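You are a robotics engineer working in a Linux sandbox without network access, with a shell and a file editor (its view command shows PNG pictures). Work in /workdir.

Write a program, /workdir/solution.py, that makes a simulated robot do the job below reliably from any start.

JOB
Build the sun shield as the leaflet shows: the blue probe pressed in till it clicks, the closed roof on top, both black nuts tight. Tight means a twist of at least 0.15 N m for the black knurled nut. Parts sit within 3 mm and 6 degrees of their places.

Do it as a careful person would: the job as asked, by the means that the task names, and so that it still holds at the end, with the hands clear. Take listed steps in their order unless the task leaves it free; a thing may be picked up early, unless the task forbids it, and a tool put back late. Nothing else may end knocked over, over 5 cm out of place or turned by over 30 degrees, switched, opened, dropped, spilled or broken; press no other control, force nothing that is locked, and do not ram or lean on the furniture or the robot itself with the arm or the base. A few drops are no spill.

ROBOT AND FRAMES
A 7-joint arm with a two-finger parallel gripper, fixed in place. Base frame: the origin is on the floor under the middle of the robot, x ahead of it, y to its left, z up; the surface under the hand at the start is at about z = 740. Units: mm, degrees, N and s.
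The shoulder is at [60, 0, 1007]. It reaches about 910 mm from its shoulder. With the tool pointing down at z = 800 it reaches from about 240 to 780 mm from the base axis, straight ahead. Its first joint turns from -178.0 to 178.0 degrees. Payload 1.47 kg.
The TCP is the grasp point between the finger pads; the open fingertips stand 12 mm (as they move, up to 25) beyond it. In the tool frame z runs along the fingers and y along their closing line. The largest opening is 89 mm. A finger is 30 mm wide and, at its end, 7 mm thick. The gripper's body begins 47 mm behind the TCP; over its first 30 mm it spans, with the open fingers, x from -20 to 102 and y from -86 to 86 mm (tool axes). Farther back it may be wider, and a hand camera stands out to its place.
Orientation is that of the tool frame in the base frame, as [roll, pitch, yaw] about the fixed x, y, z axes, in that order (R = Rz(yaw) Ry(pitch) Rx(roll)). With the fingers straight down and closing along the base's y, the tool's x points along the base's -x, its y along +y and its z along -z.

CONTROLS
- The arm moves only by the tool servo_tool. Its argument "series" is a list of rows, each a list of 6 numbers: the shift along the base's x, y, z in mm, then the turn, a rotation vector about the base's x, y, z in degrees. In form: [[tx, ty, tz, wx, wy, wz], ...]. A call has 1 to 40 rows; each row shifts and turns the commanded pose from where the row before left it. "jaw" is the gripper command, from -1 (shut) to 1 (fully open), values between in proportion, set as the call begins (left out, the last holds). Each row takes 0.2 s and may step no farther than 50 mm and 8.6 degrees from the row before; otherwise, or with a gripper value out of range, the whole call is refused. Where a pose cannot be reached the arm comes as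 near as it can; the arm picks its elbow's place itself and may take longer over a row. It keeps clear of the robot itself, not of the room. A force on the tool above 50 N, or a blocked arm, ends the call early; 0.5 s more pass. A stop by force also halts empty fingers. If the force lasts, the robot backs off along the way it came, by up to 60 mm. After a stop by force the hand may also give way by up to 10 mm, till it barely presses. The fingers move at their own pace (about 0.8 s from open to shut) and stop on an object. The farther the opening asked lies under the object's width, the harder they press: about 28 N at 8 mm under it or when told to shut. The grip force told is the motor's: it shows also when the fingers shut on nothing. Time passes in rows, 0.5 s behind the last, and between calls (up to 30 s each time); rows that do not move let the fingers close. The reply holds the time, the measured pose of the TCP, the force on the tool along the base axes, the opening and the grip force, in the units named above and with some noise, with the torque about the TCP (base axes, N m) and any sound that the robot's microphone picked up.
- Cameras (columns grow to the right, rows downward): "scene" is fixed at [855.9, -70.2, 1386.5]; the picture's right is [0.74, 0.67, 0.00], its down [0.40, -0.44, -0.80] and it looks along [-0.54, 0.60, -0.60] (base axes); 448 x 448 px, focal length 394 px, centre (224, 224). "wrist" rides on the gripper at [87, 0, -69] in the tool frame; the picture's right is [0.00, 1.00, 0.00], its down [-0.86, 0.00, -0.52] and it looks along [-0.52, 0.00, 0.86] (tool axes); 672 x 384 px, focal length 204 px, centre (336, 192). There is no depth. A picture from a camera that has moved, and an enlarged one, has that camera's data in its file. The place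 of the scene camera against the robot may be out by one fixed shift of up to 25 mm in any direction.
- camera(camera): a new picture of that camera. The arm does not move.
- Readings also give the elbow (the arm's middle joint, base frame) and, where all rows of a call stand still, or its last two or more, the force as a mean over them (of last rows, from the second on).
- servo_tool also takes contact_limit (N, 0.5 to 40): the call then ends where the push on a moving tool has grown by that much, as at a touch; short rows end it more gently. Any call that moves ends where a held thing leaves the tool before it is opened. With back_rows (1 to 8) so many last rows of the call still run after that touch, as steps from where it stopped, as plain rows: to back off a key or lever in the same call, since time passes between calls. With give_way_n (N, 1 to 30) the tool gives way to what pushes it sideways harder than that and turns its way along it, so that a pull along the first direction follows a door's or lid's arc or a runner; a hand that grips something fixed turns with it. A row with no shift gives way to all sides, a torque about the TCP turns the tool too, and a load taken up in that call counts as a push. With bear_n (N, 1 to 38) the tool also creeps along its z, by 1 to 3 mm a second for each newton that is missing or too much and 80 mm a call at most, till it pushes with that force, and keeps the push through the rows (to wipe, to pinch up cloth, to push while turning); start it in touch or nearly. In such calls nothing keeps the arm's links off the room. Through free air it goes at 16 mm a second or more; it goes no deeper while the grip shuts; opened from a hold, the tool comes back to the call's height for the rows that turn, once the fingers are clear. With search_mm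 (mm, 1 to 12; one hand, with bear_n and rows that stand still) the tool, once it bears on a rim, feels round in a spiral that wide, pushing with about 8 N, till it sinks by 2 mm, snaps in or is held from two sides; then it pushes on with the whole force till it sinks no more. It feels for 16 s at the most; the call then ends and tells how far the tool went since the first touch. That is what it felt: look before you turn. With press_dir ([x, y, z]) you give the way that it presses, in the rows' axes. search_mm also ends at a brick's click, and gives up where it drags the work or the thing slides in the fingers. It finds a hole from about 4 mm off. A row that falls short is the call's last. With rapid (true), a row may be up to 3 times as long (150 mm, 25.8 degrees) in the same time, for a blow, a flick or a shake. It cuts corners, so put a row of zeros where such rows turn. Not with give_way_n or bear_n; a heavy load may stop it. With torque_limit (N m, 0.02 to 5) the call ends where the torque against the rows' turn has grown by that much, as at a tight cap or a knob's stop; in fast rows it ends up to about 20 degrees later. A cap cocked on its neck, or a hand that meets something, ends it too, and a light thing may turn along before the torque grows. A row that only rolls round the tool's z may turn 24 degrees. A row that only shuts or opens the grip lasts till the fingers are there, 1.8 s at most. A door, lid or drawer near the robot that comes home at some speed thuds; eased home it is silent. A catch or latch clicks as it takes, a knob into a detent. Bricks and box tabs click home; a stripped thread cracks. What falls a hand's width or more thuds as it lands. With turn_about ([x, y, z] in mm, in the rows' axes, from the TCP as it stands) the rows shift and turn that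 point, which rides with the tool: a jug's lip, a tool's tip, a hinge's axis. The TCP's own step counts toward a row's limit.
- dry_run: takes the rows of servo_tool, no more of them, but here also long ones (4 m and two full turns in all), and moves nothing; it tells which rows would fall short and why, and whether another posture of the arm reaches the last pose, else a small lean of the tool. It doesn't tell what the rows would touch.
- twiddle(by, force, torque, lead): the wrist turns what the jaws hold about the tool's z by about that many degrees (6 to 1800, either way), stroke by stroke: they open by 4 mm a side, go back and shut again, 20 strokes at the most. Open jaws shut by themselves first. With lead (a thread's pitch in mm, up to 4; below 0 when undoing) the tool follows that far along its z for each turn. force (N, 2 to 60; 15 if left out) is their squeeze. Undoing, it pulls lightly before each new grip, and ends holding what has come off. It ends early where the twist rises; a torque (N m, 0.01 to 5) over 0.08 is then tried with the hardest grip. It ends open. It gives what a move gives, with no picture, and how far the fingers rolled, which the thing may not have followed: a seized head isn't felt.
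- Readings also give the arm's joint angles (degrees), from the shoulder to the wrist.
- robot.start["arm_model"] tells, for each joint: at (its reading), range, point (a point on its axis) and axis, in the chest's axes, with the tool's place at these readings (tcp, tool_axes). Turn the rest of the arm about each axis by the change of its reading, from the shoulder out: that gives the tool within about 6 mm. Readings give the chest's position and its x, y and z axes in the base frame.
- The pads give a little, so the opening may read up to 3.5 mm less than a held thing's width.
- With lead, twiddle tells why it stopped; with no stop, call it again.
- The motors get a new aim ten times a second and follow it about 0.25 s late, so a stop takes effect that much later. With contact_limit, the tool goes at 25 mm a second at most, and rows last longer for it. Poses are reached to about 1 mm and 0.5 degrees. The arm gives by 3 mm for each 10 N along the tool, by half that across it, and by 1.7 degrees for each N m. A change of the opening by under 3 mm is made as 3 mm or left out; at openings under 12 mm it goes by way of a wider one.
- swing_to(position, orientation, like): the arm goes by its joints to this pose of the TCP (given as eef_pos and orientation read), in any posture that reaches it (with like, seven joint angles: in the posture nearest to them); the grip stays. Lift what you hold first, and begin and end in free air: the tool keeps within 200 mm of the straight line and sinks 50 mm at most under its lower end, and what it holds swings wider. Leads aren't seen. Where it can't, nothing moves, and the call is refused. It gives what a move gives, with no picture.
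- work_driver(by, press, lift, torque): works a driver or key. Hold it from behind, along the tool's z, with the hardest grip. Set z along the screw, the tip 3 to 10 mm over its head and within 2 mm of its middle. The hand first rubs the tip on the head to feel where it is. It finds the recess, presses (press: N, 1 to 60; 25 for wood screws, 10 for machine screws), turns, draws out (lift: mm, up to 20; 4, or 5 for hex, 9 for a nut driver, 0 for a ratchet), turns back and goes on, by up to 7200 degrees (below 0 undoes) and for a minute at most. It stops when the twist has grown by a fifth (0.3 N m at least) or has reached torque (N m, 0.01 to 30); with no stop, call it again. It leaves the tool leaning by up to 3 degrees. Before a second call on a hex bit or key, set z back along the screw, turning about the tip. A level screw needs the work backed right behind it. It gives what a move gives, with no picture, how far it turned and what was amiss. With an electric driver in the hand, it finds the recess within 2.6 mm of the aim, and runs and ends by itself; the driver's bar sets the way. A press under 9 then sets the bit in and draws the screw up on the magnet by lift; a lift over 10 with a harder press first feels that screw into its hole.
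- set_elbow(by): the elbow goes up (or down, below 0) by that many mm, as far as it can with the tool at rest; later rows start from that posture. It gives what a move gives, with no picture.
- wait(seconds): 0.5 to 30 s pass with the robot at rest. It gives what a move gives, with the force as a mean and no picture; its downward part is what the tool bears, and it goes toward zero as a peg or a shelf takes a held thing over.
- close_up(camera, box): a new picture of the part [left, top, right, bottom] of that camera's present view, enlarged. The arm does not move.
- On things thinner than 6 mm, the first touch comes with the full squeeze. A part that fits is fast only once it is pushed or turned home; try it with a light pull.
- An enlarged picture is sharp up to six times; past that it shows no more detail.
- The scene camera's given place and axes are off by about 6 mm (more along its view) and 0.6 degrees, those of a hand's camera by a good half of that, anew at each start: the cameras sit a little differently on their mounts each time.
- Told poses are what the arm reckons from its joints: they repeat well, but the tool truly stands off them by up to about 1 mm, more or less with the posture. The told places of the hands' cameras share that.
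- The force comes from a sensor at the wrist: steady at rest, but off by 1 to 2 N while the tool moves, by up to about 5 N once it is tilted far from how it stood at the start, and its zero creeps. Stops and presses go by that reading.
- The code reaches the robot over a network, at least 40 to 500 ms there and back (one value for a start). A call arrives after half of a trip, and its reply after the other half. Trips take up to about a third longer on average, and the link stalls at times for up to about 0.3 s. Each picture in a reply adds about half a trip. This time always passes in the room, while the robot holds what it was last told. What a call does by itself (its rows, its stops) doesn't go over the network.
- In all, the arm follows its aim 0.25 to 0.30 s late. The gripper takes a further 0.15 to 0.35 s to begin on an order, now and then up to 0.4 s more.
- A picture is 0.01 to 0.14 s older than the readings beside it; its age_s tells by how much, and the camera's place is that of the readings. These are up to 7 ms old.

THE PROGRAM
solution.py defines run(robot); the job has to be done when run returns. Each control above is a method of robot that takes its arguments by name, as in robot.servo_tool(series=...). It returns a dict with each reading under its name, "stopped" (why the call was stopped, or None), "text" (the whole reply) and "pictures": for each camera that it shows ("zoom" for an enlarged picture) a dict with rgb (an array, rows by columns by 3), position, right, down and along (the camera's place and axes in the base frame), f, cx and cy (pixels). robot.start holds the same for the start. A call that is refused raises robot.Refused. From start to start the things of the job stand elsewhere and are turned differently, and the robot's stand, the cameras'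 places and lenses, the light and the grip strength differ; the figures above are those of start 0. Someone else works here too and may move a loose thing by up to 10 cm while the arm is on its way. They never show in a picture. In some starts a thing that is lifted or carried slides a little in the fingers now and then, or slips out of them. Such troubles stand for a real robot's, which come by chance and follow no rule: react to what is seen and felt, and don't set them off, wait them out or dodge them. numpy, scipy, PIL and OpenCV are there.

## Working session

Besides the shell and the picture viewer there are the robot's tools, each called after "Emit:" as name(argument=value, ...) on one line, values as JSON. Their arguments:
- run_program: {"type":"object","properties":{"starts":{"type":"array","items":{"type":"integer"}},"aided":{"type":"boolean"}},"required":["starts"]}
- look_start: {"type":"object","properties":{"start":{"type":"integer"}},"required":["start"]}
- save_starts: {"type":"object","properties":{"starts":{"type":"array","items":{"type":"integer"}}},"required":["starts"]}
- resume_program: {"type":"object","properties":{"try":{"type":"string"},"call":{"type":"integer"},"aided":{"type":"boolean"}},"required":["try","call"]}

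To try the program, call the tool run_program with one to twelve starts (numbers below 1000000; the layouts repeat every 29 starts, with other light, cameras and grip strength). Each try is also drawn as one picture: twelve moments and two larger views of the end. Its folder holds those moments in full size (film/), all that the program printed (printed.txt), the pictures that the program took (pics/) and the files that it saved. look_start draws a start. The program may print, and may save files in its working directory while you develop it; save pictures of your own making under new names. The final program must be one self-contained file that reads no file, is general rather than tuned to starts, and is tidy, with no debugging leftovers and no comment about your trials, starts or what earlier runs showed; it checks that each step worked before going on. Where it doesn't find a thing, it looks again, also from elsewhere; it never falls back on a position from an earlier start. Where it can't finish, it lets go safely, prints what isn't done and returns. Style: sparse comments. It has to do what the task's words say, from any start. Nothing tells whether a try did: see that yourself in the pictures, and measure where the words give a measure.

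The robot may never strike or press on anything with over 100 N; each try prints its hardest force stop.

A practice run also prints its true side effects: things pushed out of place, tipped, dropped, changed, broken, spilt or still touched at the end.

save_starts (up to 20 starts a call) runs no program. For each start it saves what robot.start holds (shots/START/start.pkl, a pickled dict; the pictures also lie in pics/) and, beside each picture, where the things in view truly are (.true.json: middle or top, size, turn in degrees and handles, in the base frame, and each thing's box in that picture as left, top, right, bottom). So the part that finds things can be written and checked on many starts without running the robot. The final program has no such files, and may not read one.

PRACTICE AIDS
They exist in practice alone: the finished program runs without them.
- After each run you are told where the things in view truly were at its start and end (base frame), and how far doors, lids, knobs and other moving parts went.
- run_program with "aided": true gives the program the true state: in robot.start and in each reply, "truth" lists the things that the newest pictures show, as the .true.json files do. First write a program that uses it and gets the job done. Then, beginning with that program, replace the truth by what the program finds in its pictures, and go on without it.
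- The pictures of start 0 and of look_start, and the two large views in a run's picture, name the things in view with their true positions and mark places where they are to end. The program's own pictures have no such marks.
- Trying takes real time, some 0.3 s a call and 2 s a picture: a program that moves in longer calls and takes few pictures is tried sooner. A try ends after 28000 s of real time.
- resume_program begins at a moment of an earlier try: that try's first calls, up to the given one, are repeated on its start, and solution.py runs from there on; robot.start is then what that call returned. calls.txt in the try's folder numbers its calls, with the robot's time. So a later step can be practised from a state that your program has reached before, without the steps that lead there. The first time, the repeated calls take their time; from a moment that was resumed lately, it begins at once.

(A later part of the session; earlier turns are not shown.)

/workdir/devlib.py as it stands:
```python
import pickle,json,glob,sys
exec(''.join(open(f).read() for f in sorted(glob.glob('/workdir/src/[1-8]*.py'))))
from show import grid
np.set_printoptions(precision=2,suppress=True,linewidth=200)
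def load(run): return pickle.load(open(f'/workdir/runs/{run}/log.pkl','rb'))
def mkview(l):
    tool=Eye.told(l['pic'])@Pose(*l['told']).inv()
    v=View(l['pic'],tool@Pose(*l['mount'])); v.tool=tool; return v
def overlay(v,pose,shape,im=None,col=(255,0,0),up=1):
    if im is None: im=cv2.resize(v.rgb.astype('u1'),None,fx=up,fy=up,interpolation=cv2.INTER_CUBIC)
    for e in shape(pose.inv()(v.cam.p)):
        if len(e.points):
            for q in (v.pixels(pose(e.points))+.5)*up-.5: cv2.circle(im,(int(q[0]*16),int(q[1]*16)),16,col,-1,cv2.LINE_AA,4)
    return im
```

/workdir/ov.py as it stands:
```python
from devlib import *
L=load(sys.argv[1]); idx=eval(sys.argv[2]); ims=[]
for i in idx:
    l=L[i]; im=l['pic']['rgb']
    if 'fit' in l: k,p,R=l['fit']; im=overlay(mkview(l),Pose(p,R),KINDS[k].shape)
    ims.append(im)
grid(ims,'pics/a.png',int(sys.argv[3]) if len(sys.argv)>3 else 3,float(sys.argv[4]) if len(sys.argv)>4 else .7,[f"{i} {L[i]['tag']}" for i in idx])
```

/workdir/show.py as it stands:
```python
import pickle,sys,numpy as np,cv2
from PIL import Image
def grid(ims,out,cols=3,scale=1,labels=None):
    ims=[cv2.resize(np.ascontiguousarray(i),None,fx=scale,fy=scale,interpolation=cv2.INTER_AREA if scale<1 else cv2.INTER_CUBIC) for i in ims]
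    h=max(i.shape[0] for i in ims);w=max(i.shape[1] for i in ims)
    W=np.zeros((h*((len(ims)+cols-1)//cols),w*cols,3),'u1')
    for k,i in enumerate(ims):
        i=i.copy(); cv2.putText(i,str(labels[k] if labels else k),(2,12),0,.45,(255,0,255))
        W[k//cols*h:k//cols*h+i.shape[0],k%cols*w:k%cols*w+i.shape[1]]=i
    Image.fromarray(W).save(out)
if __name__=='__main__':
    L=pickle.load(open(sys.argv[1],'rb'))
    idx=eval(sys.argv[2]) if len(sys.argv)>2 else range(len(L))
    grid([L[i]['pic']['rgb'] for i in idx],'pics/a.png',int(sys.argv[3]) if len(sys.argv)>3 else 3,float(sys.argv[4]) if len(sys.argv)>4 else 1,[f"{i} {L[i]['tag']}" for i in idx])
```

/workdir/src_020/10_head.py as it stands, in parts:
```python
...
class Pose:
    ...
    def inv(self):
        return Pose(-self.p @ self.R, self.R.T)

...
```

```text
924.6    top [  0.08   0.2  100.  ] 0.569897335968335 0.5
926.2 nut [-30.29   0.04 117.89] [ 0.02 -0.09 -0.  ] 0.97
931.3 nut [-30.25  -0.09 118.  ] [ 0.08 -0.1   0.  ] 0.95
949.6 track [-0.09 -0.02  0.  ] -0.002335505531277704 1.0
949.6    top [  0.08   0.17 100.  ] 0.5617156240035115 0.5
951.2 nut [-30.3    0.01 117.79] [ 0.02 -0.07 -0.  ] 0.98
DONE

start 29: the program ran to its end; ended at 937 s after 447 calls; force stops 0; side effects: none; picture: runs/021_start29/film.png
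truly, at the start (base frame, mm): white louvre ring middle [195.0, 510.0, 749.0], turned 85.0 degrees; white louvre ring middle [402.0, 599.0, 749.0], turned 79.0 degrees; white louvre ring middle [517.0, 552.0, 749.0], turned -158.0 degrees; white shield roof middle [622.0, 389.0, 749.0], turned -67.0 degrees; blue air probe middle [417.0, 307.0, 747.0], turned 98.0 degrees; black knurled nut middle [255.0, 412.0, 747.0], turned -58.0 degrees; black knurled nut middle [504.0, 341.0, 747.0], turned 129.0 degrees; wooden probe holder middle [468.0, 260.0, 747.0], turned -45.0 degrees
truly, at the end (base frame, mm): white louvre ring middle [454.0, 423.0, 831.0], turned 133.0 degrees; white louvre ring middle [453.0, 423.0, 813.0], turned 133.0 degrees; white louvre ring middle [453.0, 423.0, 795.0], turned -47.0 degrees; white shield roof middle [453.0, 422.0, 849.0], turned -47.0 degrees; black knurled nut middle [433.0, 444.0, 865.0], turned -136.0 degrees; black knurled nut middle [474.0, 400.0, 865.0], turned 68.0 degrees; shield stand middle [453.0, 422.0, 805.0], turned -47.0 degrees; wooden probe holder middle [468.0, 260.0, 747.0], turned -45.0 degrees; shield leaflet middle [707.0, 684.0, 873.0], turned -42.0 degrees; scrap tray middle [364.0, 753.0, 754.0], turned -45.0 degrees
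12954054527085646 1.0
610.9    top [  0.39  -0.37 100.  ] -0.34433558708187206 0.6893939393939394
612.5 nut [ 29.9   -0.24 118.35] [ 0.09 -0.07 -0.  ] 0.97
614.4 track [-0.01  0.15  0.  ] -0.00039626236639378476 1.0
614.4    top [  0.4   -0.35 100.  ] -0.3012117052477379 0.6742424242424242
620.0 locate nut [254.7  411.57 741.2 ] [ 2.03 -0.71  0.  ] 1.0
620.0 grip nut 24 True 0 0.1 59.99999999999999
629.2 locate nut [254.88 411.29 741.2 ] [ 0.18 -0.28  0.  ] 0.99
631.5 locate nut [254.81 411.2  741.2 ] [-0.07 -0.09  0.  ] 0.99
633.5 locate nut [254.84 411.12 741.2 ] [ 0.03 -0.08  0.  ] 0.97
644.7 check [ 0.04 -0.33  0.  ] 0.8055555555555556
646.1 held [-0.31  0.04 27.97] [ 0.47 -0.39  0.57 -0.07  0.04  0.  ] 0.75 0.75 0.75
655.0 enter (0, 0, 0) [-29.93   0.12 124.73] [ 0.96  0.56 -0.34]
660.2 sink [-29.76   0.33 121.63] [0.24 0.08 0.1 ]
663.9 track [-0.41 -0.32  0.  ] 0.0002146064028352157 1.0
663.9    top [  0.46  -0.29 100.  ] -0.04731988938613085 0.4621212121212121
665.5 nut [-29.71   0.05 121.67] [ 0.08 -0.01 -0.  ] 1.0
670.4 nut [-29.37   0.11 122.01] [ 0.1  -0.04  0.  ] 1.0
701.6 nut [-29.44   0.11 121.37] [ 0.09 -0.09 -0.  ] 1.0
732.5 nut [-29.4    0.11 120.81] [ 0.1  -0.06 -0.  ] 1.0
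763.7 nut [-29.26   0.02 119.92] [ 0.12 -0.06 -0.  ] 1.0
794.8 nut [-29.67   0.08 119.16] [ 0.07 -0.08  0.  ] 1.0
826.6 nut [-29.86   0.15 118.47] [ 0.07 -0.06  0.  ] 0.97
859.1 nut [-29.75   0.05 117.84] [ 0.11 -0.05 -0.  ] 0.95
877.3 track [-0.02 -0.01  0.  ] -3.1632452703433955e-05 1.0
877.3    top [  0.39  -0.35 100.  ] -1.0219280564909923 0.5075757575757576
879.8 nut [-29.99   0.07 117.63] [ 0.05 -0.04  0.  ] 0.97
881.6 track [-0.21 -0.3   0.  ] -0.0007008602621851878 1.0
881.6    top [  0.44  -0.32 100.  ] -0.6200519442608936 0.4772727272727273
883.3 nut [ 30.32  -0.22 118.18] [ 0.11 -0.04 -0.  ] 0.98
889.2 nut [ 30.84  -0.74 118.36] [ 0.2  -0.09 -0.  ] 0.95
907.2 track [ 0.03 -0.13  0.  ] -0.3893982184760034 1.0
907.2    top [  0.41  -0.28 100.  ] -0.6285018178991209 0.5075757575757576
908.8 nut [ 30.29  -0.25 118.37] [ 0.11 -0.04 -0.  ] 0.98
911.3 track [-0.01  0.16  0.  ] 0.00011867525381603627 1.0
911.3    top [  0.4   -0.33 100.  ] -0.5981791957808298 0.5
913.0 nut [-29.58   0.2  117.45] [0.06 0.   0.  ] 0.97
918.5 nut [-29.45   0.27 117.58] [ 0.07 -0.04  0.  ] 0.95
934.1 track [-0.11 -0.21  0.  ] 0.000287594185067519 1.0
934.1    top [  0.39  -0.3  100.  ] -1.8881159666713359 0.48484848484848486
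936.5 nut [-29.6    0.16 117.56] [ 0.07  0.   -0.  ] 0.98
DONE

start 31: the program ran to its end; ended at 974 s after 420 calls; force stops 0; side effects: none; picture: runs/021_start31/film.png
truly, at the start (base frame, mm): white louvre ring middle [140.0, 420.0, 749.0], turned 149.0 degrees; white louvre ring middle [180.0, 601.0, 749.0], turned 70.0 degrees; white louvre ring middle [450.0, 487.0, 749.0], turned 133.0 degrees; white shield roof middle [214.0, 306.0, 749.0], turned 105.0 degrees; blue air probe middle [458.0, 304.0, 747.0], turned 105.0 degrees; black knurled nut middle [224.0, 503.0, 747.0], turned -131.0 degrees; black knurled nut middle [397.0, 223.0, 747.0], turned -155.0 degrees; shield stand middle [313.0, 423.0, 805.0], turned -45.0 degrees; wooden probe holder middle [327.0, 260.0, 747.0], turned -45.0 degrees
truly, at the end (base frame, mm): white louvre ring middle [313.0, 424.0, 813.0], turned 135.0 degrees; white louvre ring middle [313.0, 424.0, 831.0], turned 135.0 degrees; white louvre ring middle [312.0, 423.0, 795.0], turned 135.0 degrees; white shield roof middle [312.0, 424.0, 849.0], turned 135.0 degrees; black knurled nut middle [334.0, 402.0, 865.0], turned 117.0 degrees; black knurled nut middle [292.0, 444.0, 865.0], turned 108.0 degrees; shield stand middle [313.0, 423.0, 805.0], turned -45.0 degrees; wooden probe holder middle [327.0, 260.0, 747.0], turned -45.0 degrees; shield leaflet middle [550.0, 691.0, 873.0], turned -46.0 degrees; scrap tray middle [223.0, 753.0, 754.0], turned -45.0 degrees
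 0.  ] 0.008118586823798069 1.0
637.8    top [ -0.98  -0.18 100.  ] -0.6374232224302716 0.75
639.8 nut [ 29.81  -0.36 118.97] [ 0.09 -0.11  0.  ] 0.98
641.9 track [0.08 0.09 0.  ] 0.00014227479977080293 1.0
641.9    top [ -0.91  -0.16 100.  ] -0.5937632571511244 0.7121212121212122
646.5 locate nut [396.75 223.18 740.84] [-0.81  0.69  0.  ] 1.0
646.5 grip nut 24 True 0 1.6 105.00000000000001
657.3 locate nut [396.83 222.69 740.84] [ 0.08 -0.5   0.  ] 1.0
659.9 locate nut [396.81 222.52 740.84] [-0.01 -0.17  0.  ] 1.0
662.3 locate nut [396.66 222.43 740.84] [-0.16 -0.09  0.  ] 1.0
676.3 check [-0.18 -0.07  0.  ] 0.8157894736842105
678.0 held [-0.29  0.01 28.47] [-0.24  0.63  0.71  0.07  0.44 -0.  ] 0.7 0.7 0.7
685.4 enter (0, 0, 0) [-29.63  -0.08 126.39] [-0.06  0.02 -0.13]
691.0 sink [-29.86  -0.38 121.29] [ 0.3  -0.51  0.05]
695.3 track [0.08 0.01 0.  ] 0.00063458852059739 1.0
695.3    top [ -1.09  -0.18 100.  ] -0.6573943827605717 0.5075757575757576
697.2 nut [-30.36  -0.22 121.82] [ 0.07 -0.09 -0.  ] 1.0
702.7 nut [-30.58  -0.24 121.84] [ 0.08 -0.11  0.  ] 1.0
735.1 nut [-30.53  -0.31 121.2 ] [ 0.11 -0.11  0.  ] 1.0
768.7 nut [-30.72  -0.42 120.55] [ 0.11 -0.12  0.  ] 1.0
800.5 nut [-31.09  -0.36 119.65] [ 0.07 -0.11  0.  ] 1.0
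831.6 nut [-31.31  -0.21 118.86] [ 0.05 -0.08 -0.  ] 1.0
862.4 nut [-31.29  -0.2  118.34] [ 0.1  -0.08 -0.  ] 0.98
893.5 nut [-31.28  -0.08 117.49] [ 0.07 -0.06 -0.  ] 0.96
911.3 track [-0.87  0.68  0.  ] -0.009202940250133906 1.0
911.3    top [ -1.02  -0.2  100.  ] -0.029125512501877893 0.5303030303030303
913.2 nut [-30.3   -0.09 118.1 ] [ 0.05 -0.1   0.  ] 0.99
915.2 track [-0.11 -0.37  0.  ] 0.0009348432465117185 1.0
915.2    top [ -0.99  -0.2  100.  ] -0.034990050508383774 0.5303030303030303
917.8 nut [ 29.93  -0.09 118.19] [ 0.06 -0.08 -0.  ] 0.99
924.8 nut [ 29.54  -0.51 118.1 ] [ 0.12 -0.19  0.  ] 0.96
942.6 track [0.2 0.2 0. ] -0.00024128378638010872 1.0
942.6    top [ -0.99  -0.18 100.  ] -0.06625977752827339 0.5606060606060606
944.6 nut [ 29.46  -0.24 118.64] [ 0.06 -0.13 -0.  ] 0.98
946.5 track [-0.26 -0.29  0.  ] -0.0005121031291537292 1.0
946.5    top [ -0.97  -0.2  100.  ] -0.052397791570513164 0.5378787878787878
948.5 nut [-30.17   0.06 117.59] [ 0.04 -0.07  0.  ] 0.98
954.5 nut [-30.33  -0.09 117.66] [ 0.09 -0.13  0.  ] 0.96
971.1 track [0.12 0.17 0.  ] 0.0005777951908783052 1.0
971.1    top [ -1.05  -0.2  100.  ] -0.1096078840341761 0.5227272727272727
973.1 nut [-30.25   0.11 117.77] [ 0.02 -0.08 -0.  ] 0.98
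DONE

start 34: the program ran to its end; ended at 1232 s after 487 calls; force stops 0; side effects: none; picture: runs/021_start34/film.png
truly, at the start (base frame, mm): white louvre ring middle [207.0, 510.0, 749.0], turned -42.0 degrees; white louvre ring middle [315.0, 550.0, 749.0], turned 57.0 degrees; white louvre ring middle [307.0, 330.0, 749.0], turned -44.0 degrees; white shield roof middle [479.0, 520.0, 749.0], turned 38.0 degrees; blue air probe middle [547.0, 332.0, 747.0], turned -21.0 degrees; black knurled nut middle [269.0, 433.0, 747.0], turned -58.0 degrees; black knurled nut middle [524.0, 290.0, 747.0], turned 140.0 degrees; shield stand middle [419.0, 387.0, 805.0], turned -45.0 degrees; wooden probe holder middle [433.0, 225.0, 747.0], turned -45.0 degrees; shield leaflet middle [665.0, 651.0, 873.0], turned -49.0 degrees
truly, at the end (base frame, mm): white louvre ring middle [373.0, 389.0, 831.0], turned -151.0 degrees; white louvre ring middle [373.0, 389.0, 813.0], turned 29.0 degrees; white louvre ring middle [372.0, 389.0, 795.0], turned -151.0 degrees; white shield roof middle [373.0, 389.0, 849.0], turned 29.0 degrees; black knurled nut middle [398.0, 403.0, 865.0], turned 116.0 degrees; black knurled nut middle [346.0, 374.0, 865.0], turned -31.0 degrees; shield stand middle [372.0, 389.0, 805.0], turned -151.0 degrees; wooden probe holder middle [433.0, 225.0, 747.0], turned -45.0 degrees; scrap tray middle [329.0, 718.0, 754.0], turned -45.0 degrees
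.  ] -0.4465136795757303 0.696969696969697
835.4 locate nut [268.9  432.51 740.5 ] [ 1.09 -1.27  0.  ] 0.86
835.4 grip nut 24 True 0 0.1 59.99999999999999
847.1 locate nut [268.95 431.76 740.5 ] [ 0.04 -0.75  0.  ] 0.99
850.3 locate nut [268.83 432.12 740.5 ] [-0.12  0.36  0.  ] 0.99
853.4 locate nut [268.76 432.02 740.5 ] [-0.07 -0.1   0.  ] 0.95
866.3 check [-0.02 -0.02  0.  ] 0.8055555555555556
868.7 held [-0.73 -0.03 28.57] [-0.24  0.04  0.37  0.01 -0.86  0.  ] 0.71 0.71 0.71
879.2 enter (0, 0, 0) [-29.65   0.13 126.23] [ 0.03 -0.21 -0.04]
887.2 sink [-30.25  -0.37 121.63] [ 0.1  -0.17 -0.06]
892.3 track [-0.02  0.14  0.  ] -0.0006565911579059502 1.0
892.3    top [ -0.36  -0.07 100.  ] -0.5273050506372101 0.49242424242424243
895.0 nut [-29.55  -0.15 122.12] [ 0.1  -0.03 -0.  ] 1.0
901.7 nut [-29.57  -0.3  122.5 ] [ 0.11 -0.1  -0.  ] 1.0
936.1 nut [-29.62  -0.47 121.52] [ 0.12 -0.1  -0.  ] 1.0
968.8 nut [-29.85  -0.38 120.61] [ 0.06 -0.08 -0.  ] 1.0
1001.8 nut [-29.94  -0.46 120.02] [ 0.11 -0.09 -0.  ] 1.0
1035.1 nut [-30.16  -0.52 119.31] [ 0.09 -0.09 -0.  ] 1.0
1067.8 nut [-30.17  -0.6  118.46] [ 0.12 -0.09  0.  ] 0.99
1101.0 nut [-30.45  -0.65 117.94] [ 0.08 -0.09  0.  ] 0.95
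1126.6 track [-0.81  0.14  0.  ] -0.008815065279463852 1.0
1126.6    top [ -0.35  -0.12 100.  ] 0.05441463354259213 0.5151515151515151
1129.2 nut [-29.3   -0.16 118.56] [ 0.12 -0.02  0.  ] 0.98
1132.0 track [-0.02 -0.15  0.  ] 0.0004375561581184684 1.0
1132.0    top [ -0.34  -0.06 100.  ] 0.05631998743376698 0.5227272727272727
1134.6 nut [ 30.42   0.03 117.73] [ 0.07 -0.02  0.  ] 0.99
1141.9 nut [ 30.51  -0.16 117.95] [ 0.11 -0.1   0.  ] 0.95
1161.3 track [ 0.37 -0.17  0.  ] 0.0033545526671048265 1.0
1161.3    top [ -0.34  -0.06 100.  ] 0.008023860127565285 0.5151515151515151
1163.8 nut [ 30.09   0.02 117.73] [ 0.06 -0.03 -0.  ] 0.99
1166.5 track [-0.14  0.11  0.  ] -0.0012716677061348491 1.0
1166.5    top [ -0.33  -0.09 100.  ] -0.0016001110951435749 0.5075757575757576
1169.2 nut [-29.84  -0.09 118.04] [ 0.07 -0.05  0.  ] 0.99
1176.7 nut [-29.68  -0.37 118.05] [ 0.14 -0.1   0.  ] 0.95
nut: the stand is out of sight; trying again.
nut: the stand is out of sight; trying again.
nut: the stand is out of sight; trying again.
nut: the stand is out of sight; trying again.
nut: the stand is out of sight; trying again.
nut: the stand is out of sight; trying again.
nut: the stand is out of sight; trying again.
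nut: the stand is out of sight; trying again.
GIVEUP too many attempts failed

start 35: the program ran to its end; ended at 1054 s after 503 calls; force stops 0; side effects: none; picture: runs/021_start35/film.png
truly, at the start (base frame, mm): white louvre ring middle [395.0, 248.0, 749.0], turned 111.0 degrees; white louvre ring middle [578.0, 457.0, 749.0], turned 139.0 degrees; white louvre ring middle [380.0, 446.0, 749.0], turned -94.0 degrees; white shield roof middle [691.0, 314.0, 749.0], turned 10.0 degrees; blue air probe middle [509.0, 73.0, 747.0], turned -1.0 degrees; black knurled nut middle [342.0, 356.0, 747.0], turned -28.0 degrees; black knurled nut middle [556.0, 222.0, 747.0], turned -61.0 degrees; wooden probe holder middle [503.0, 154.0, 747.0], turned -45.0 degrees; shield stand middle [489.0, 317.0, 805.0], turned -45.0 degrees
truly, at the end (base frame, mm): white louvre ring middle [433.0, 333.0, 795.0], turned 159.0 degrees; white louvre ring middle [433.0, 333.0, 813.0], turned -21.0 degrees; white louvre ring middle [433.0, 333.0, 831.0], turned -21.0 degrees; white shield roof middle [433.0, 333.0, 849.0], turned 159.0 degrees; black knurled nut middle [462.0, 322.0, 865.0], turned 91.0 degrees; black knurled nut middle [406.0, 344.0, 865.0], turned -171.0 degrees; shield stand middle [434.0, 333.0, 805.0], turned 159.0 degrees; wooden probe holder middle [503.0, 154.0, 747.0], turned -45.0 degrees; scrap tray middle [400.0, 647.0, 754.0], turned -45.0 degrees; shield leaflet middle [736.0, 573.0, 873.0], turned -44.0 degrees
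 ] -0.00013644683400571012 1.0
687.2    top [  0.72   0.23 100.  ] -0.22484344456617578 0.7196969696969697
692.9 locate nut [342.85 355.1  740.68] [0.51 0.18 0.  ] 0.88
692.9 grip nut 24 True 0 0.1 45.00000000000001
702.1 locate nut [342.81 355.02 740.68] [-0.04 -0.07  0.  ] 0.99
704.6 locate nut [342.74 354.83 740.68] [-0.08 -0.19  0.  ] 0.97
706.8 locate nut [342.93 355.   740.68] [0.19 0.16 0.  ] 0.89
717.9 check [ 0.11 -0.05  0.  ] 0.8055555555555556
719.5 held [-0.79 -0.07 27.67] [-0.63  0.05  0.65  0.02  0.01  0.  ] 0.69 0.69 0.69
728.4 enter (0, 0, 0) [-29.85   0.37 126.05] [-0.18  0.21  0.22]
733.9 sink [-30.68   0.16 121.75] [0.22 0.78 0.09]
738.9 track [-0.19 -0.1   0.  ] -0.0010842337053418305 1.0
738.9    top [  0.86   0.23 100.  ] -0.3771614838771882 0.5303030303030303
741.5 nut [-29.67  -0.12 121.95] [ 0.08 -0.04  0.  ] 1.0
747.0 nut [-29.63   0.13 121.81] [ 0.04 -0.03 -0.  ] 1.0
781.6 nut [-29.55   0.12 121.43] [ 0.08 -0.07 -0.  ] 1.0
812.7 nut [-29.78  -0.08 120.78] [ 0.09 -0.13  0.  ] 1.0
843.2 nut [-29.84  -0.07 119.97] [ 0.07 -0.09  0.  ] 1.0
873.7 nut [-29.82  -0.09 119.2 ] [ 0.09 -0.08  0.  ] 1.0
907.9 nut [-29.78  -0.2  118.55] [ 0.1 -0.1  0. ] 0.98
943.0 nut [-29.88  -0.26 117.9 ] [ 0.08 -0.09  0.  ] 0.95
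962.5 track [-0.65 -0.4   0.  ] 0.001481061395082861 1.0
962.5    top [  0.69   0.39 100.  ] 0.26416547523723466 0.5075757575757576
965.1 nut [-29.59   0.06 117.73] [ 0.08  0.   -0.  ] 0.99
967.7 track [0.59 1.03 0.  ] 0.0018472275610008637 1.0
967.7    top [  0.71   0.24 100.  ] 0.3044457068829729 0.5
969.6 nut [ 30.08  -0.13 118.57] [ 0.08 -0.07 -0.  ] 0.98
975.7 nut [ 30.02  -0.41 118.06] [ 0.11 -0.12 -0.  ] 0.95
992.6 track [-0.57 -1.07  0.  ] 0.13715295274090522 1.0
992.6    top [  0.7    0.34 100.  ] 0.23515530290359266 0.5151515151515151
994.4 nut [ 30.66   0.28 117.48] [ 0.07  0.02 -0.  ] 0.97
996.3 track [0.31 0.26 0.  ] -0.09312774913848898 1.0
996.3    top [  0.68   0.29 100.  ] 0.2862244938989704 0.49242424242424243
998.0 nut [-29.51   0.05 118.09] [ 0.09  0.   -0.  ] 0.99
1004.1 nut [-29.62  -0.14 118.06] [ 0.1 -0.1  0. ] 0.95
nut: the stand is out of sight; trying again.
nut: the stand is out of sight; trying again.
nut: the stand is out of sight; trying again.
nut: the stand is out of sight; trying again.
nut: the stand is out of sight; trying again.
nut: the stand is out of sight; trying again.
nut: the stand is out of sight; trying again.
nut: the stand is out of sight; trying again.
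GIVEUP too many attempts failed

start 37: the program ran to its end; ended at 1026 s after 477 calls; force stops 0; side effects: none; picture: runs/021_start37/film.png
truly, at the start (base frame, mm): white louvre ring middle [283.0, 480.0, 749.0], turned -78.0 degrees; white louvre ring middle [584.0, 545.0, 749.0], turned 169.0 degrees; white louvre ring middle [331.0, 658.0, 749.0], turned 89.0 degrees; white shield roof middle [541.0, 407.0, 749.0], turned 157.0 degrees; blue air probe middle [644.0, 403.0, 747.0], turned -71.0 degrees; black knurled nut middle [552.0, 633.0, 747.0], turned -87.0 degrees; black knurled nut middle [561.0, 302.0, 747.0], turned 7.0 degrees; wooden probe holder middle [468.0, 331.0, 747.0], turned -45.0 degrees
truly, at the end (base frame, mm): white louvre ring middle [455.0, 494.0, 813.0], turned -44.0 degrees; white louvre ring middle [455.0, 493.0, 795.0], turned -44.0 degrees; white louvre ring middle [454.0, 493.0, 831.0], turned 135.0 degrees; white shield roof middle [454.0, 494.0, 849.0], turned -44.0 degrees; black knurled nut middle [475.0, 472.0, 865.0], turned -101.0 degrees; black knurled nut middle [433.0, 514.0, 865.0], turned -29.0 degrees; shield stand middle [454.0, 493.0, 805.0], turned -44.0 degrees; wooden probe holder middle [468.0, 331.0, 747.0], turned -45.0 degrees; shield leaflet middle [688.0, 747.0, 873.0], turned -41.0 degrees; scrap tray middle [364.0, 824.0, 754.0], turned -45.0 degrees
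k [ 0.22 -0.24  0.  ] -0.2137088213468985 1.0
700.3    top [ -0.62  -0.05 100.  ] 0.25338472064524353 0.6893939393939394
702.1 nut [ 30.28  -0.   117.9 ] [ 0.08 -0.03 -0.  ] 0.97
703.9 track [0.45 0.01 0.  ] 0.2857557152184711 1.0
703.9    top [ -0.65  -0.03 100.  ] 0.22931819691501687 0.6818181818181818
708.3 locate nut [561.22 301.75 740.71] [-1.97  1.74  0.  ] 0.98
708.3 grip nut 24 True 0 0.3 45.00000000000001
718.4 locate nut [561.18 301.83 740.71] [-0.04  0.08  0.  ] 1.0
720.6 locate nut [561.04 301.63 740.71] [-0.13 -0.2   0.  ] 0.97
722.6 locate nut [561.11 301.73 740.71] [0.07 0.1  0.  ] 0.84
734.4 check [-0.21  0.17  0.  ] 0.7837837837837838
735.8 held [-1.22  0.05 28.6 ] [-1.39  0.01  0.51  0.   -0.07 -0.  ] 0.72 0.72 0.72
741.3 enter (0, 0, 0) [-30.32  -0.68 124.39] [-0.94 -0.45  0.7 ]
746.2 sink [-30.58  -1.27 121.48] [-0.34 -0.37  0.14]
750.1 track [-0.13 -0.48  0.  ] -0.1380013848219619 1.0
750.1    top [ -0.66  -0.02 100.  ] 0.13407552215059582 0.45454545454545453
752.0 nut [-30.21  -0.14 121.56] [ 0.05 -0.09 -0.  ] 1.0
756.9 nut [-30.19  -0.05 121.92] [ 0.06 -0.06  0.  ] 1.0
787.0 nut [-29.99   0.08 121.3 ] [ 0.08 -0.06 -0.  ] 1.0
819.3 nut [-30.23   0.05 120.52] [ 0.07 -0.11 -0.  ] 1.0
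848.6 nut [-30.03   0.04 119.75] [ 0.1  -0.07 -0.  ] 1.0
878.7 nut [-30.18   0.08 119.  ] [ 0.07 -0.09 -0.  ] 1.0
908.9 nut [-30.22   0.1  118.24] [ 0.08 -0.08 -0.  ] 0.97
949.2 nut [-30.43   0.2  117.92] [ 0.05 -0.08  0.  ] 0.95
966.7 track [-0.56  0.48  0.  ] 0.2632391915983021 1.0
966.7    top [ -0.7   -0.15 100.  ] 0.4143251293482706 0.4772727272727273
968.7 nut [-29.9   -0.16 118.45] [ 0.09 -0.07 -0.  ] 0.97
970.6 track [ 0.11 -0.3   0.  ] 0.13350205207123622 0.9814814814814815
970.6    top [ -0.71  -0.06 100.  ] 0.46176224434753976 0.5
972.4 nut [ 29.93   0.11 117.65] [ 0.05 -0.04 -0.  ] 0.97
977.6 nut [ 29.91   0.14 117.61] [ 0.08 -0.07 -0.  ] 0.95
993.2 track [0.13 0.16 0.  ] 0.4534460499904185 1.0
993.2    top [ -0.63   0.01 100.  ] 0.5377291034172629 0.5151515151515151
995.0 nut [ 29.99   0.15 117.51] [ 0.03 -0.05 -0.  ] 0.97
996.8 track [-0.02  0.06  0.  ] 1.185931317261975 1.0
996.8    top [ -0.67  -0.01 100.  ] 0.5567188420500884 0.5
998.7 nut [-30.06  -0.11 117.98] [ 0.07 -0.07 -0.  ] 0.97
1004.3 nut [-30.13  -0.27 117.93] [ 0.11 -0.12  0.  ] 0.95
1024.4 track [-0.08  0.09  0.  ] -0.0004709328561887105 1.0
1024.4    top [ -0.73  -0.03 100.  ] 0.6127430696403451 0.5151515151515151
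1026.2 nut [-30.05  -0.15 118.08] [ 0.08 -0.08  0.  ] 0.97
DONE

start 40: the program ran to its end; ended at 997 s after 432 calls; force stops 0; side effects: none; picture: runs/021_start40/film.png
truly, at the start (base frame, mm): white louvre ring middle [290.0, 303.0, 749.0], turned 135.0 degrees; white louvre ring middle [268.0, 583.0, 749.0], turned 54.0 degrees; white louvre ring middle [208.0, 409.0, 749.0], turned 16.0 degrees; white shield roof middle [568.0, 335.0, 749.0], turned -11.0 degrees; blue air probe middle [351.0, 324.0, 747.0], turned 147.0 degrees; black knurled nut middle [489.0, 170.0, 747.0], turned 172.0 degrees; black knurled nut middle [310.0, 461.0, 747.0], turned -66.0 degrees; shield stand middle [419.0, 387.0, 805.0], turned -45.0 degrees; wooden probe holder middle [433.0, 225.0, 747.0], turned -45.0 degrees
truly, at the end (base frame, mm): white louvre ring middle [419.0, 388.0, 795.0], turned 134.0 degrees; white louvre ring middle [419.0, 388.0, 831.0], turned 134.0 degrees; white louvre ring middle [419.0, 388.0, 813.0], turned 134.0 degrees; white shield roof middle [419.0, 388.0, 849.0], turned 134.0 degrees; black knurled nut middle [398.0, 409.0, 865.0], turned 118.0 degrees; black knurled nut middle [440.0, 366.0, 865.0], turned -116.0 degrees; shield stand middle [419.0, 387.0, 805.0], turned -46.0 degrees; wooden probe holder middle [433.0, 225.0, 747.0], turned -45.0 degrees; scrap tray middle [329.0, 718.0, 754.0], turned -45.0 degrees; shield leaflet middle [685.0, 667.0, 873.0], turned -43.0 degrees
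 0.  ] 0.1567711622012098 1.0
642.8    top [ -0.41   0.2  100.  ] -0.5230693479010142 0.6742424242424242
644.8 nut [ 29.43  -0.14 117.91] [ 0.03 -0.12 -0.  ] 0.97
646.9 track [-0.62  0.02  0.  ] -0.19734360622450708 0.9814814814814815
646.9    top [ -0.37   0.22 100.  ] -0.5213552438873421 0.696969696969697
653.0 locate nut [488.65 170.66 740.43] [-0.36  2.07  0.  ] 0.88
653.0 grip nut 24 True 0 0.5 45.00000000000001
663.4 locate nut [488.78 170.69 740.43] [0.13 0.03 0.  ] 1.0
666.0 locate nut [488.81 170.89 740.43] [0.03 0.2  0.  ] 0.98
668.4 locate nut [488.73 171.15 740.43] [-0.08  0.26  0.  ] 0.89
682.7 check [ 0.17 -0.01  0.  ] 0.8055555555555556
684.5 held [-1.44  0.42 28.61] [-1.47  0.51  0.74  0.1  -0.02  0.  ] 0.72 0.72 0.72
692.1 enter (0, 0, 0) [-29.8   -0.48 125.55] [-0.35 -1.59  1.32]
698.8 sink [-29.23  -0.   121.45] [ 0.38 -0.43  0.18]
703.0 track [0.29 0.09 0.  ] 0.2452977920947319 1.0
703.0    top [ -0.4    0.24 100.  ] -0.263746932952472 0.4621212121212121
705.9 nut [-30.24  -0.11 121.48] [ 0.06 -0.08  0.  ] 1.0
711.5 nut [-30.38   0.03 121.72] [ 0.06 -0.07  0.  ] 1.0
744.7 nut [-30.48  -0.07 121.19] [ 0.09 -0.11  0.  ] 1.0
779.0 nut [-30.28   0.21 120.34] [ 0.05 -0.03 -0.  ] 1.0
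809.6 nut [-30.52   0.24 120.  ] [ 0.06 -0.09  0.  ] 1.0
844.0 nut [-30.57   0.24 118.92] [ 0.09 -0.09  0.  ] 1.0
876.0 nut [-30.88   0.28 118.3 ] [ 0.06 -0.1   0.  ] 0.97
909.3 nut [-30.91   0.32 117.56] [ 0.07 -0.08  0.  ] 0.95
929.2 track [-0.63  0.02  0.  ] -0.580494696676567 1.0
929.2    top [ -0.45   0.26 100.  ] -0.03620735629405658 0.4772727272727273
931.2 nut [-30.12   0.13 117.35] [ 0.03 -0.04 -0.  ] 0.97
934.0 track [-0.    0.28  0.  ] 0.22907099253342267 1.0
934.0    top [ -0.48   0.25 100.  ] -0.01597390214701022 0.5
936.8 nut [ 29.91   0.04 117.68] [ 0.04 -0.06 -0.  ] 0.97
943.3 nut [ 29.87  -0.01 117.72] [ 0.08 -0.1   0.  ] 0.95
961.7 track [-0.08 -0.03  0.  ] 0.19020947773745434 1.0
961.7    top [ -0.45   0.26 100.  ] -0.06961946297030863 0.5
963.7 nut [ 29.95  -0.04 117.8 ] [ 0.05 -0.07 -0.  ] 0.97
966.5 track [ 0.18 -0.07  0.  ] 0.1571325175899858 0.9814814814814815
966.5    top [ -0.47   0.24 100.  ] -0.08784151324869072 0.5075757575757576
968.5 nut [-30.23   0.07 117.56] [ 0.04 -0.05 -0.  ] 0.97
974.5 nut [-30.41   0.   117.76] [ 0.07 -0.1   0.  ] 0.95
993.3 track [ 0.16 -0.38  0.  ] 0.4904180300328562 1.0
993.3    top [ -0.44   0.22 100.  ] -1.9285114110725772 0.48484848484848486
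996.1 nut [-30.04   0.24 117.26] [ 0.03 -0.03 -0.  ] 0.97
DONE
```

```bash
cd /workdir && for s in 34 35 7 10 5; do echo == $s; grep twidd runs/021_start$s/trace.txt | grep -v "360.0', 'strokes: [34]'\]$" | sed 's/tighten<fasten<<lambda> {[^}]*}//' | cut -c1-330;  grep twidd runs/021_start$s/trace.txt | tail -1 | cut -c80-330; done 2>/dev/null; grep -n "measure<enter\|check_stand" runs/021_start1/trace.txt; sed -n 108,130p runs/021_start1/trace.txt | cut -c1-220; python3 - <<'E'
from devlib import *
L=load('021_start1')
for i,l in enumerate(L):
    if 'measure' in l['tag'] or 'check' in l['tag']:
        v=mkview(l)
        print(i,l['tag'],[(t['name'],v.tool.inv()(t['middle']),t.get('turn')) for t in l['truth'] if 'ring' in t['name'] and t['middle'][2]>800] if l['truth'] else None)
print(L[-1]['truth'][0])
E
```

```text
== 34
350 819.6 twidd  [439.9, 365.8, 886.4] [179.9, 0.0, 39.1] F [-0.08, -0.45, 0.42] [0.05, 0.0, 0.02] w 37.5 0.2 [ 26  17  19 111  -7  54  10] ['fingers rolled: 61.0', 'strokes: 2', 'stopped: the twist at the wrist rose to the torque asked for']
429 1122.6 twidd  [396.5, 409.0, 887.0] [179.8, -0.3, 4.0] F [0.28, -0.66, 0.1] [0.1, 0.03, 0.02] w 36.9 0.1 [ 36  17  16 110  -6  54  51] ['fingers rolled: 23.0', 'strokes: 2', 'stopped: the twist at the wrist rose to the torque asked for']
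445 1157.9 twidd  [439.4, 366.3, 887.3] [180.0, -0.1, 30.2] F [0.25, -1.02, 0.32] [0.14, 0.04, 0.02] w 36.3 0.1 [ 43  16   1 111   0  54  14] ['fingers rolled: 1.0', 'strokes: 2', 'stopped: the twist at the wrist rose to the torque asked for']
462 1206.8 twidd  [399.4, 406.1, 887.3] [179.7, -0.1, 64.9] F [0.22, -0.74, 0.58] [0.09, 0.04, 0.02] w 36.9 0.0 [ 41  16  10 110  -4  54 -12] ['fingers rolled: 160.0', 'strokes: 4', 'stopped: the twist at the wrist rose to the torque asked for']
7} [399.4, 406.1, 887.3] [179.7, -0.1, 64.9] F [0.22, -0.74, 0.58] [0.09, 0.04, 0.02] w 36.9 0.0 [ 41  16  10 110  -4  54 -12] ['fingers rolled: 160.0', 'strokes: 4', 'stopped: the twist at the wrist rose to the torque asked for']
== 35
340 644.7 twidd  [510.2, 294.7, 887.5] [179.9, -0.3, 34.2] F [-0.51, -0.18, -0.11] [0.03, -0.1, 0.0] w 35.1 0.1 [ 31  17   2 108  -1  54   0] ['fingers rolled: 60.0', 'strokes: 2', 'stopped: the twist at the wrist rose to the torque asked for']
448 959.8 twidd  [467.5, 337.7, 887.6] [-179.9, 0.6, 53.2] F [-0.38, -0.21, -0.09] [0.02, -0.08, 0.0] w 35.1 0.0 [ 22  17  19 110  -7  55  -9] ['fingers rolled: 50.0', 'strokes: 2', 'stopped: the twist at the wrist rose to the torque asked for']
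463 989.9 twidd  [510.2, 295.4, 887.6] [-179.9, 0.0, 30.8] F [-0.34, 0.2, -0.36] [-0.03, -0.06, 0.0] w 37.3 0.1 [ 34  18  -1 108   1  55   2] ['fingers rolled: 10.0', 'strokes: 2', 'stopped: the twist at the wrist rose to the torque asked for']
478 1039.4 twidd  [467.9, 329.6, 888.0] [179.2, 0.0, 46.6] F [-0.3, 0.01, -0.31] [-0.02, -0.04, -0.01] w 36.5 0.1 [ 34  15   5 111  -3  54  -6] ['fingers rolled: 172.0', 'strokes: 5', 'stopped: the twist at the wrist rose to the torque asked for']
7} [467.9, 329.6, 888.0] [179.2, 0.0, 46.6] F [-0.3, 0.01, -0.31] [-0.02, -0.04, -0.01] w 36.5 0.1 [ 34  15   5 111  -3  54  -6] ['fingers rolled: 172.0', 'strokes: 5', 'stopped: the twist at the wrist rose to the torque asked for']
== 7
324 647.2 twidd  [405.4, 401.2, 888.0] [180.0, 0.0, 54.3] F [0.91, -0.11, 0.55] [0.02, 0.14, -0.01] w 35.2 0.0 [ 29  17  22 110  -8  54   0] ['fingers rolled: 41.0', 'strokes: 2', 'stopped: the twist at the wrist rose to the torque asked for']
412 922.0 twidd  [362.1, 444.0, 889.4] [-179.8, 0.0, 51.7] F [1.47, -0.24, 0.77] [0.07, 0.2, 0.0] w 35.2 0.0 [ 34  19  24 108  -9  55  10] ['fingers rolled: 51.0', 'strokes: 2', 'stopped: the twist at the wrist rose to the torque asked for']
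427 949.0 twidd  [405.0, 402.3, 888.6] [180.0, 0.0, 43.6] F [1.49, -0.06, 0.86] [0.06, 0.24, -0.01] w 36.5 0.1 [ 50  16  -1 110   0  54   6] ['fingers rolled: 1.0', 'strokes: 2', 'stopped: the twist at the wrist rose to the torque asked for']
442 977.6 twidd  [362.8, 443.7, 889.8] [179.8, -0.1, 26.7] F [1.49, 0.04, 0.65] [0.04, 0.18, 0.0] w 36.5 0.1 [ 56  17   0 108   0  55  29] ['fingers rolled: 17.0', 'strokes: 2', 'stopped: the twist at the wrist rose to the torque asked for']
} [362.8, 443.7, 889.8] [179.8, -0.1, 26.7] F [1.49, 0.04, 0.65] [0.04, 0.18, 0.0] w 36.5 0.1 [ 56  17   0 108   0  55  29] ['fingers rolled: 17.0', 'strokes: 2', 'stopped: the twist at the wrist rose to the torque asked for']
== 10
343 638.8 twidd  [369.6, 366.1, 886.5] [-179.6, 0.2, 52.2] F [0.0, -0.03, -0.73] [0.02, -0.01, -0.02] w 35.5 0.0 [ 26   8  24 122  -4  51   0] ['fingers rolled: 352.0', 'strokes: 5', 'stopped: the twist at the wrist rose to the torque asked for']
422 893.7 twidd  [325.9, 409.6, 888.5] [179.8, 0.4, 62.5] F [0.22, -0.49, -0.2] [0.07, 0.0, 0.0] w 35.5 0.1 [ 30  10  28 119  -6  52  -1] ['fingers rolled: 337.0', 'strokes: 5', 'stopped: the twist at the wrist rose to the torque asked for']
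437 919.3 twidd  [369.5, 368.4, 886.8] [180.0, 0.1, 40.1] F [0.12, -0.37, -0.27] [0.04, -0.03, 0.01] w 38.0 0.0 [ 48   8   2 122   0  51  10] ['fingers rolled: 1.0', 'strokes: 2', 'stopped: the twist at the wrist rose to the torque asked for']
455 947.1 twidd  [325.9, 409.7, 887.9] [179.9, 0.0, 36.5] F [0.09, -0.43, -0.42] [0.06, -0.03, 0.0] w 37.6 0.1 [ 52   9   5 120  -1  51  22] ['fingers rolled: 1.0', 'strokes: 2', 'stopped: the twist at the wrist rose to the torque asked for']
} [325.9, 409.7, 887.9] [179.9, 0.0, 36.5] F [0.09, -0.43, -0.42] [0.06, -0.03, 0.0] w 37.6 0.1 [ 52   9   5 120  -1  51  22] ['fingers rolled: 1.0', 'strokes: 2', 'stopped: the twist at the wrist rose to the torque asked for']
== 5
70:70    pic 28 close<measure<enter
114:114    pic 38 close<check_stand<stack
116:116    pic 39 close<measure<enter
157:157    pic 49 close<check_stand<stack
159:159    pic 50 close<measure<enter
108    pic 37 close<locate<pick
109 190.5 servo hold_still<jaws<pick {'jaw': -1.0} [212.5, 354.5, 761.8] [180.0, -0.1, 109.3] F [0.34, -0.34, -0.08] [0.06, 0.03, 0.02] w 55.9 27.2 [ 64   9   3 147  -1  24 -42] 
110 192.2 servo go<move<pick  [212.4, 354.0, 786.9] [180.0, -0.1, 109.4] F [0.0, -0.3, -0.5] [0.05, 0.0, 0.01] w 55.9 28.0 [ 63   4   3 146   0  29 -42] 
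111 194.4 servo go<rise<travel  [212.3, 353.7, 942.4] [180.0, 0.0, 109.3] F [0.4, -0.2, -0.2] [0.04, 0.05, 0.01] w 55.9 27.6 [ 62 -15   4 136   1  58 -44] 
112 197.5 servo go<<genexpr><glide  [315.6, 420.6, 942.4] [-179.9, 0.1, 134.8] F [0.3, -0.5, -0.2] [0.08, 0.04, 0.01] w 55.9 27.8 [ 59   6   0 114   0  60 -76] 
113 200.0 servo feel<travel<stack {'contact_limit': 6} [315.1, 420.3, 904.3] [-179.9, 0.1, 134.8] F [0.3, -0.5, -0.4] [0.09, 0.04, 0.01] w 55.9 27.8 [ 58   8   0 118   0  54 -76] 
114    pic 38 close<check_stand<stack
115 201.9 servo hold_still<tare<enter  [315.1, 420.3, 904.3] [-179.9, 0.1, 134.8] F [0.41, -0.52, -0.42] [0.06, 0.06, 0.01] w 55.9 27.6 [ 58   8   0 118   0  54 -76] 
116    pic 39 close<measure<enter
117 203.7 servo go<move<settle  [303.9, 430.9, 913.8] [-179.9, -5.4, 134.7] F [0.0, -0.2, -0.4] [0.03, 0.01, 0.02] w 55.9 27.0 [ 57   7   1 118   6  54 -80] 
118 204.7 servo go<move<settle  [303.8, 430.8, 913.8] [-179.9, -5.4, 134.7] F [-0.1, -0.1, -0.4] [0.01, -0.02, 0.01] w 55.9 27.7 [ 57   7   1 118   6  54 -80] 
119 205.7 servo go<move<settle  [303.6, 429.8, 915.0] [-179.9, -5.4, 134.7] F [0.6, -0.3, -0.4] [0.06, 0.09, 0.02] w 55.9 27.6 [ 57   7   1 118   6  54 -80] 
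120 206.8 servo go<move<settle  [303.6, 429.9, 914.9] [-179.9, -5.4, 134.7] F [0.4, -0.2, -0.3] [0.04, 0.06, 0.02] w 55.9 27.4 [ 57   7   1 118   6  54 -80] 
121 208.5 servo press<enter<stack  [304.5, 429.7, 913.4] [-179.9, -5.4, 134.7] F [0.4, -0.49, -0.26] [0.07, 0.07, 0.02] w 55.9 27.8 [ 57   7   1 118   6  54 -80] 
122 210.1 servo press<enter<stack  [304.4, 430.2, 911.7] [-179.9, -5.4, 134.7] F [0.42, -0.37, 0.05] [0.06, 0.06, 0.01] w 55.9 27.7 [ 57   7   1 118   6  54 -80] 
123 211.8 servo press<enter<stack  [303.9, 430.0, 909.2] [-179.9, -5.4, 134.7] F [0.32, -0.53, -0.06] [0.11, 0.02, 0.01] w 55.9 27.7 [ 57   7   1 118   6  53 -80] 
124 213.4 servo press<enter<stack  [303.8, 430.2, 907.0] [-179.9, -5.4, 134.7] F [0.22, -0.36, -0.07] [0.06, 0.03, 0.01] w 55.9 27.3 [ 57   8   1 118   6  53 -80] 
125 218.6 servo feel<lower<sink {'contact_limit': 5} [304.0, 431.2, 850.6] [-179.9, -5.4, 134.7] F [-0.4, 0.3, 1.0] [0.1, 0.09, 0.01] w 55.9 27.8 [ 61  13  -2 122   8  44 -82] ["stopped in row 22: the force on the tool c
126 220.0 servo hold_still<lower<sink  [303.2, 430.6, 850.5] [-179.9, -5.5, 134.8] F [-0.55, 1.1, 0.27] [0.07, 0.04, 0.03] w 55.9 27.4 [ 61  13  -2 122   8  44 -82] 
127 221.1 servo go<move<lower  [303.2, 430.5, 850.5] [-179.9, -5.5, 134.8] F [-1.1, 1.3, 0.2] [0.09, 0.06, 0.03] w 55.9 27.3 [ 61  13  -2 122   8  44 -82] 
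128 222.5 servo feel<lower<sink {'contact_limit': 5} [303.4, 430.8, 850.5] [-179.9, -5.4, 134.7] F [-0.3, 0.2, 0.8] [0.06, 0.09, 0.01] w 55.9 27.3 [ 60  13  -2 122   8  44 -82] ["stopped in row 3: the force on the tool c
129 223.9 servo hold_still<lower<sink  [303.4, 430.8, 850.5] [-179.9, -5.4, 134.7] F [0.12, -0.16, 0.46] [0.07, 0.09, 0.02] w 55.9 27.9 [ 60  13  -2 122   8  44 -82] 
130 225.4 servo hold_still<jaws<release {'jaw': 0.46} [303.4, 430.8, 850.4] [-179.9, -5.4, 134.7] F [0.48, -0.3, 0.06] [0.08, 0.06, 0.01] w 64.7 0.1 [ 60  13  -2 122   8  44 -82] Traceback (most recent call last):
  File "<stdin>", line 6, in <module>
KeyError: 'middle'
```

```bash
cd /workdir && python3 - <<'E'
from devlib import *
L=load('021_start1')
print(L[39]['truth'])
E
python3 ov.py 021_start1 "[37,39,50,40]" 2 0.9
```

```text
[{'name': 'white louvre ring', 'centre': [312.0, 423.0, 885.0], 'size': [92.0, 56.0, 18.0], 'yaw': -45.0, 'tilt': 4, 'foot_top_z': [873.0, 897.0]}, {'name': 'white louvre ring', 'centre': [292.0, 587.0, 749.0], 'size': [92.0, 56.0, 18.0], 'yaw': -5.0, 'tilt': 0, 'foot_top_z': [740.0, 758.0]}, {'name': 'white louvre ring', 'centre': [453.0, 534.0, 749.0], 'size': [92.0, 56.0, 18.0], 'yaw': -106.0, 'tilt': 0, 'foot_top_z': [740.0, 758.0]}, {'name': 'white shield roof', 'centre': [480.0, 381.0, 749.0], 'size': [92.0, 56.0, 18.0], 'yaw': -175.0, 'tilt': 0, 'foot_top_z': [740.0, 758.0]}, {'name': 'blue air probe', 'centre': [313.0, 423.0, 811.0], 'size': [15.0, 15.0, 47.0], 'yaw': -180.0, 'tilt': 3, 'foot_top_z': [787.0, 835.0]}, {'name': 'black knurled nut', 'centre': [380.0, 238.0, 747.0], 'size': [23.0, 23.0, 14.0], 'yaw': 150.0, 'tilt': 0, 'foot_top_z': [740.0, 754.0]}, {'name': 'black knurled nut', 'centre': [440.0, 295.0, 747.0], 'size': [23.0, 23.0, 14.0],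 'yaw': -71.0, 'tilt': 0, 'foot_top_z': [740.0, 754.0]}, {'name': 'shield stand', 'centre': [313.0, 423.0, 805.0], 'size': [116.0, 116.0, 130.0], 'yaw': -45.0, 'tilt': 0, 'foot_top_z': [740.0, 870.0]}, {'name': 'wooden probe holder', 'centre': [327.0, 260.0, 747.0], 'size': [40.0, 40.0, 15.0], 'yaw': -45.0, 'tilt': 0, 'foot_top_z': [740.0, 755.0]}, {'name': 'shield leaflet', 'centre': [570.0, 688.0, 873.0], 'size': [420.0, 193.0, 265.0], 'yaw': -48.0, 'tilt': 0, 'foot_top_z': [740.0, 1005.0]}, {'name': 'scrap tray', 'centre': [223.0, 753.0, 754.0], 'size': [110.0, 85.0, 28.0], 'yaw': -45.0, 'tilt': 0, 'foot_top_z': [740.0, 768.0]}]
```

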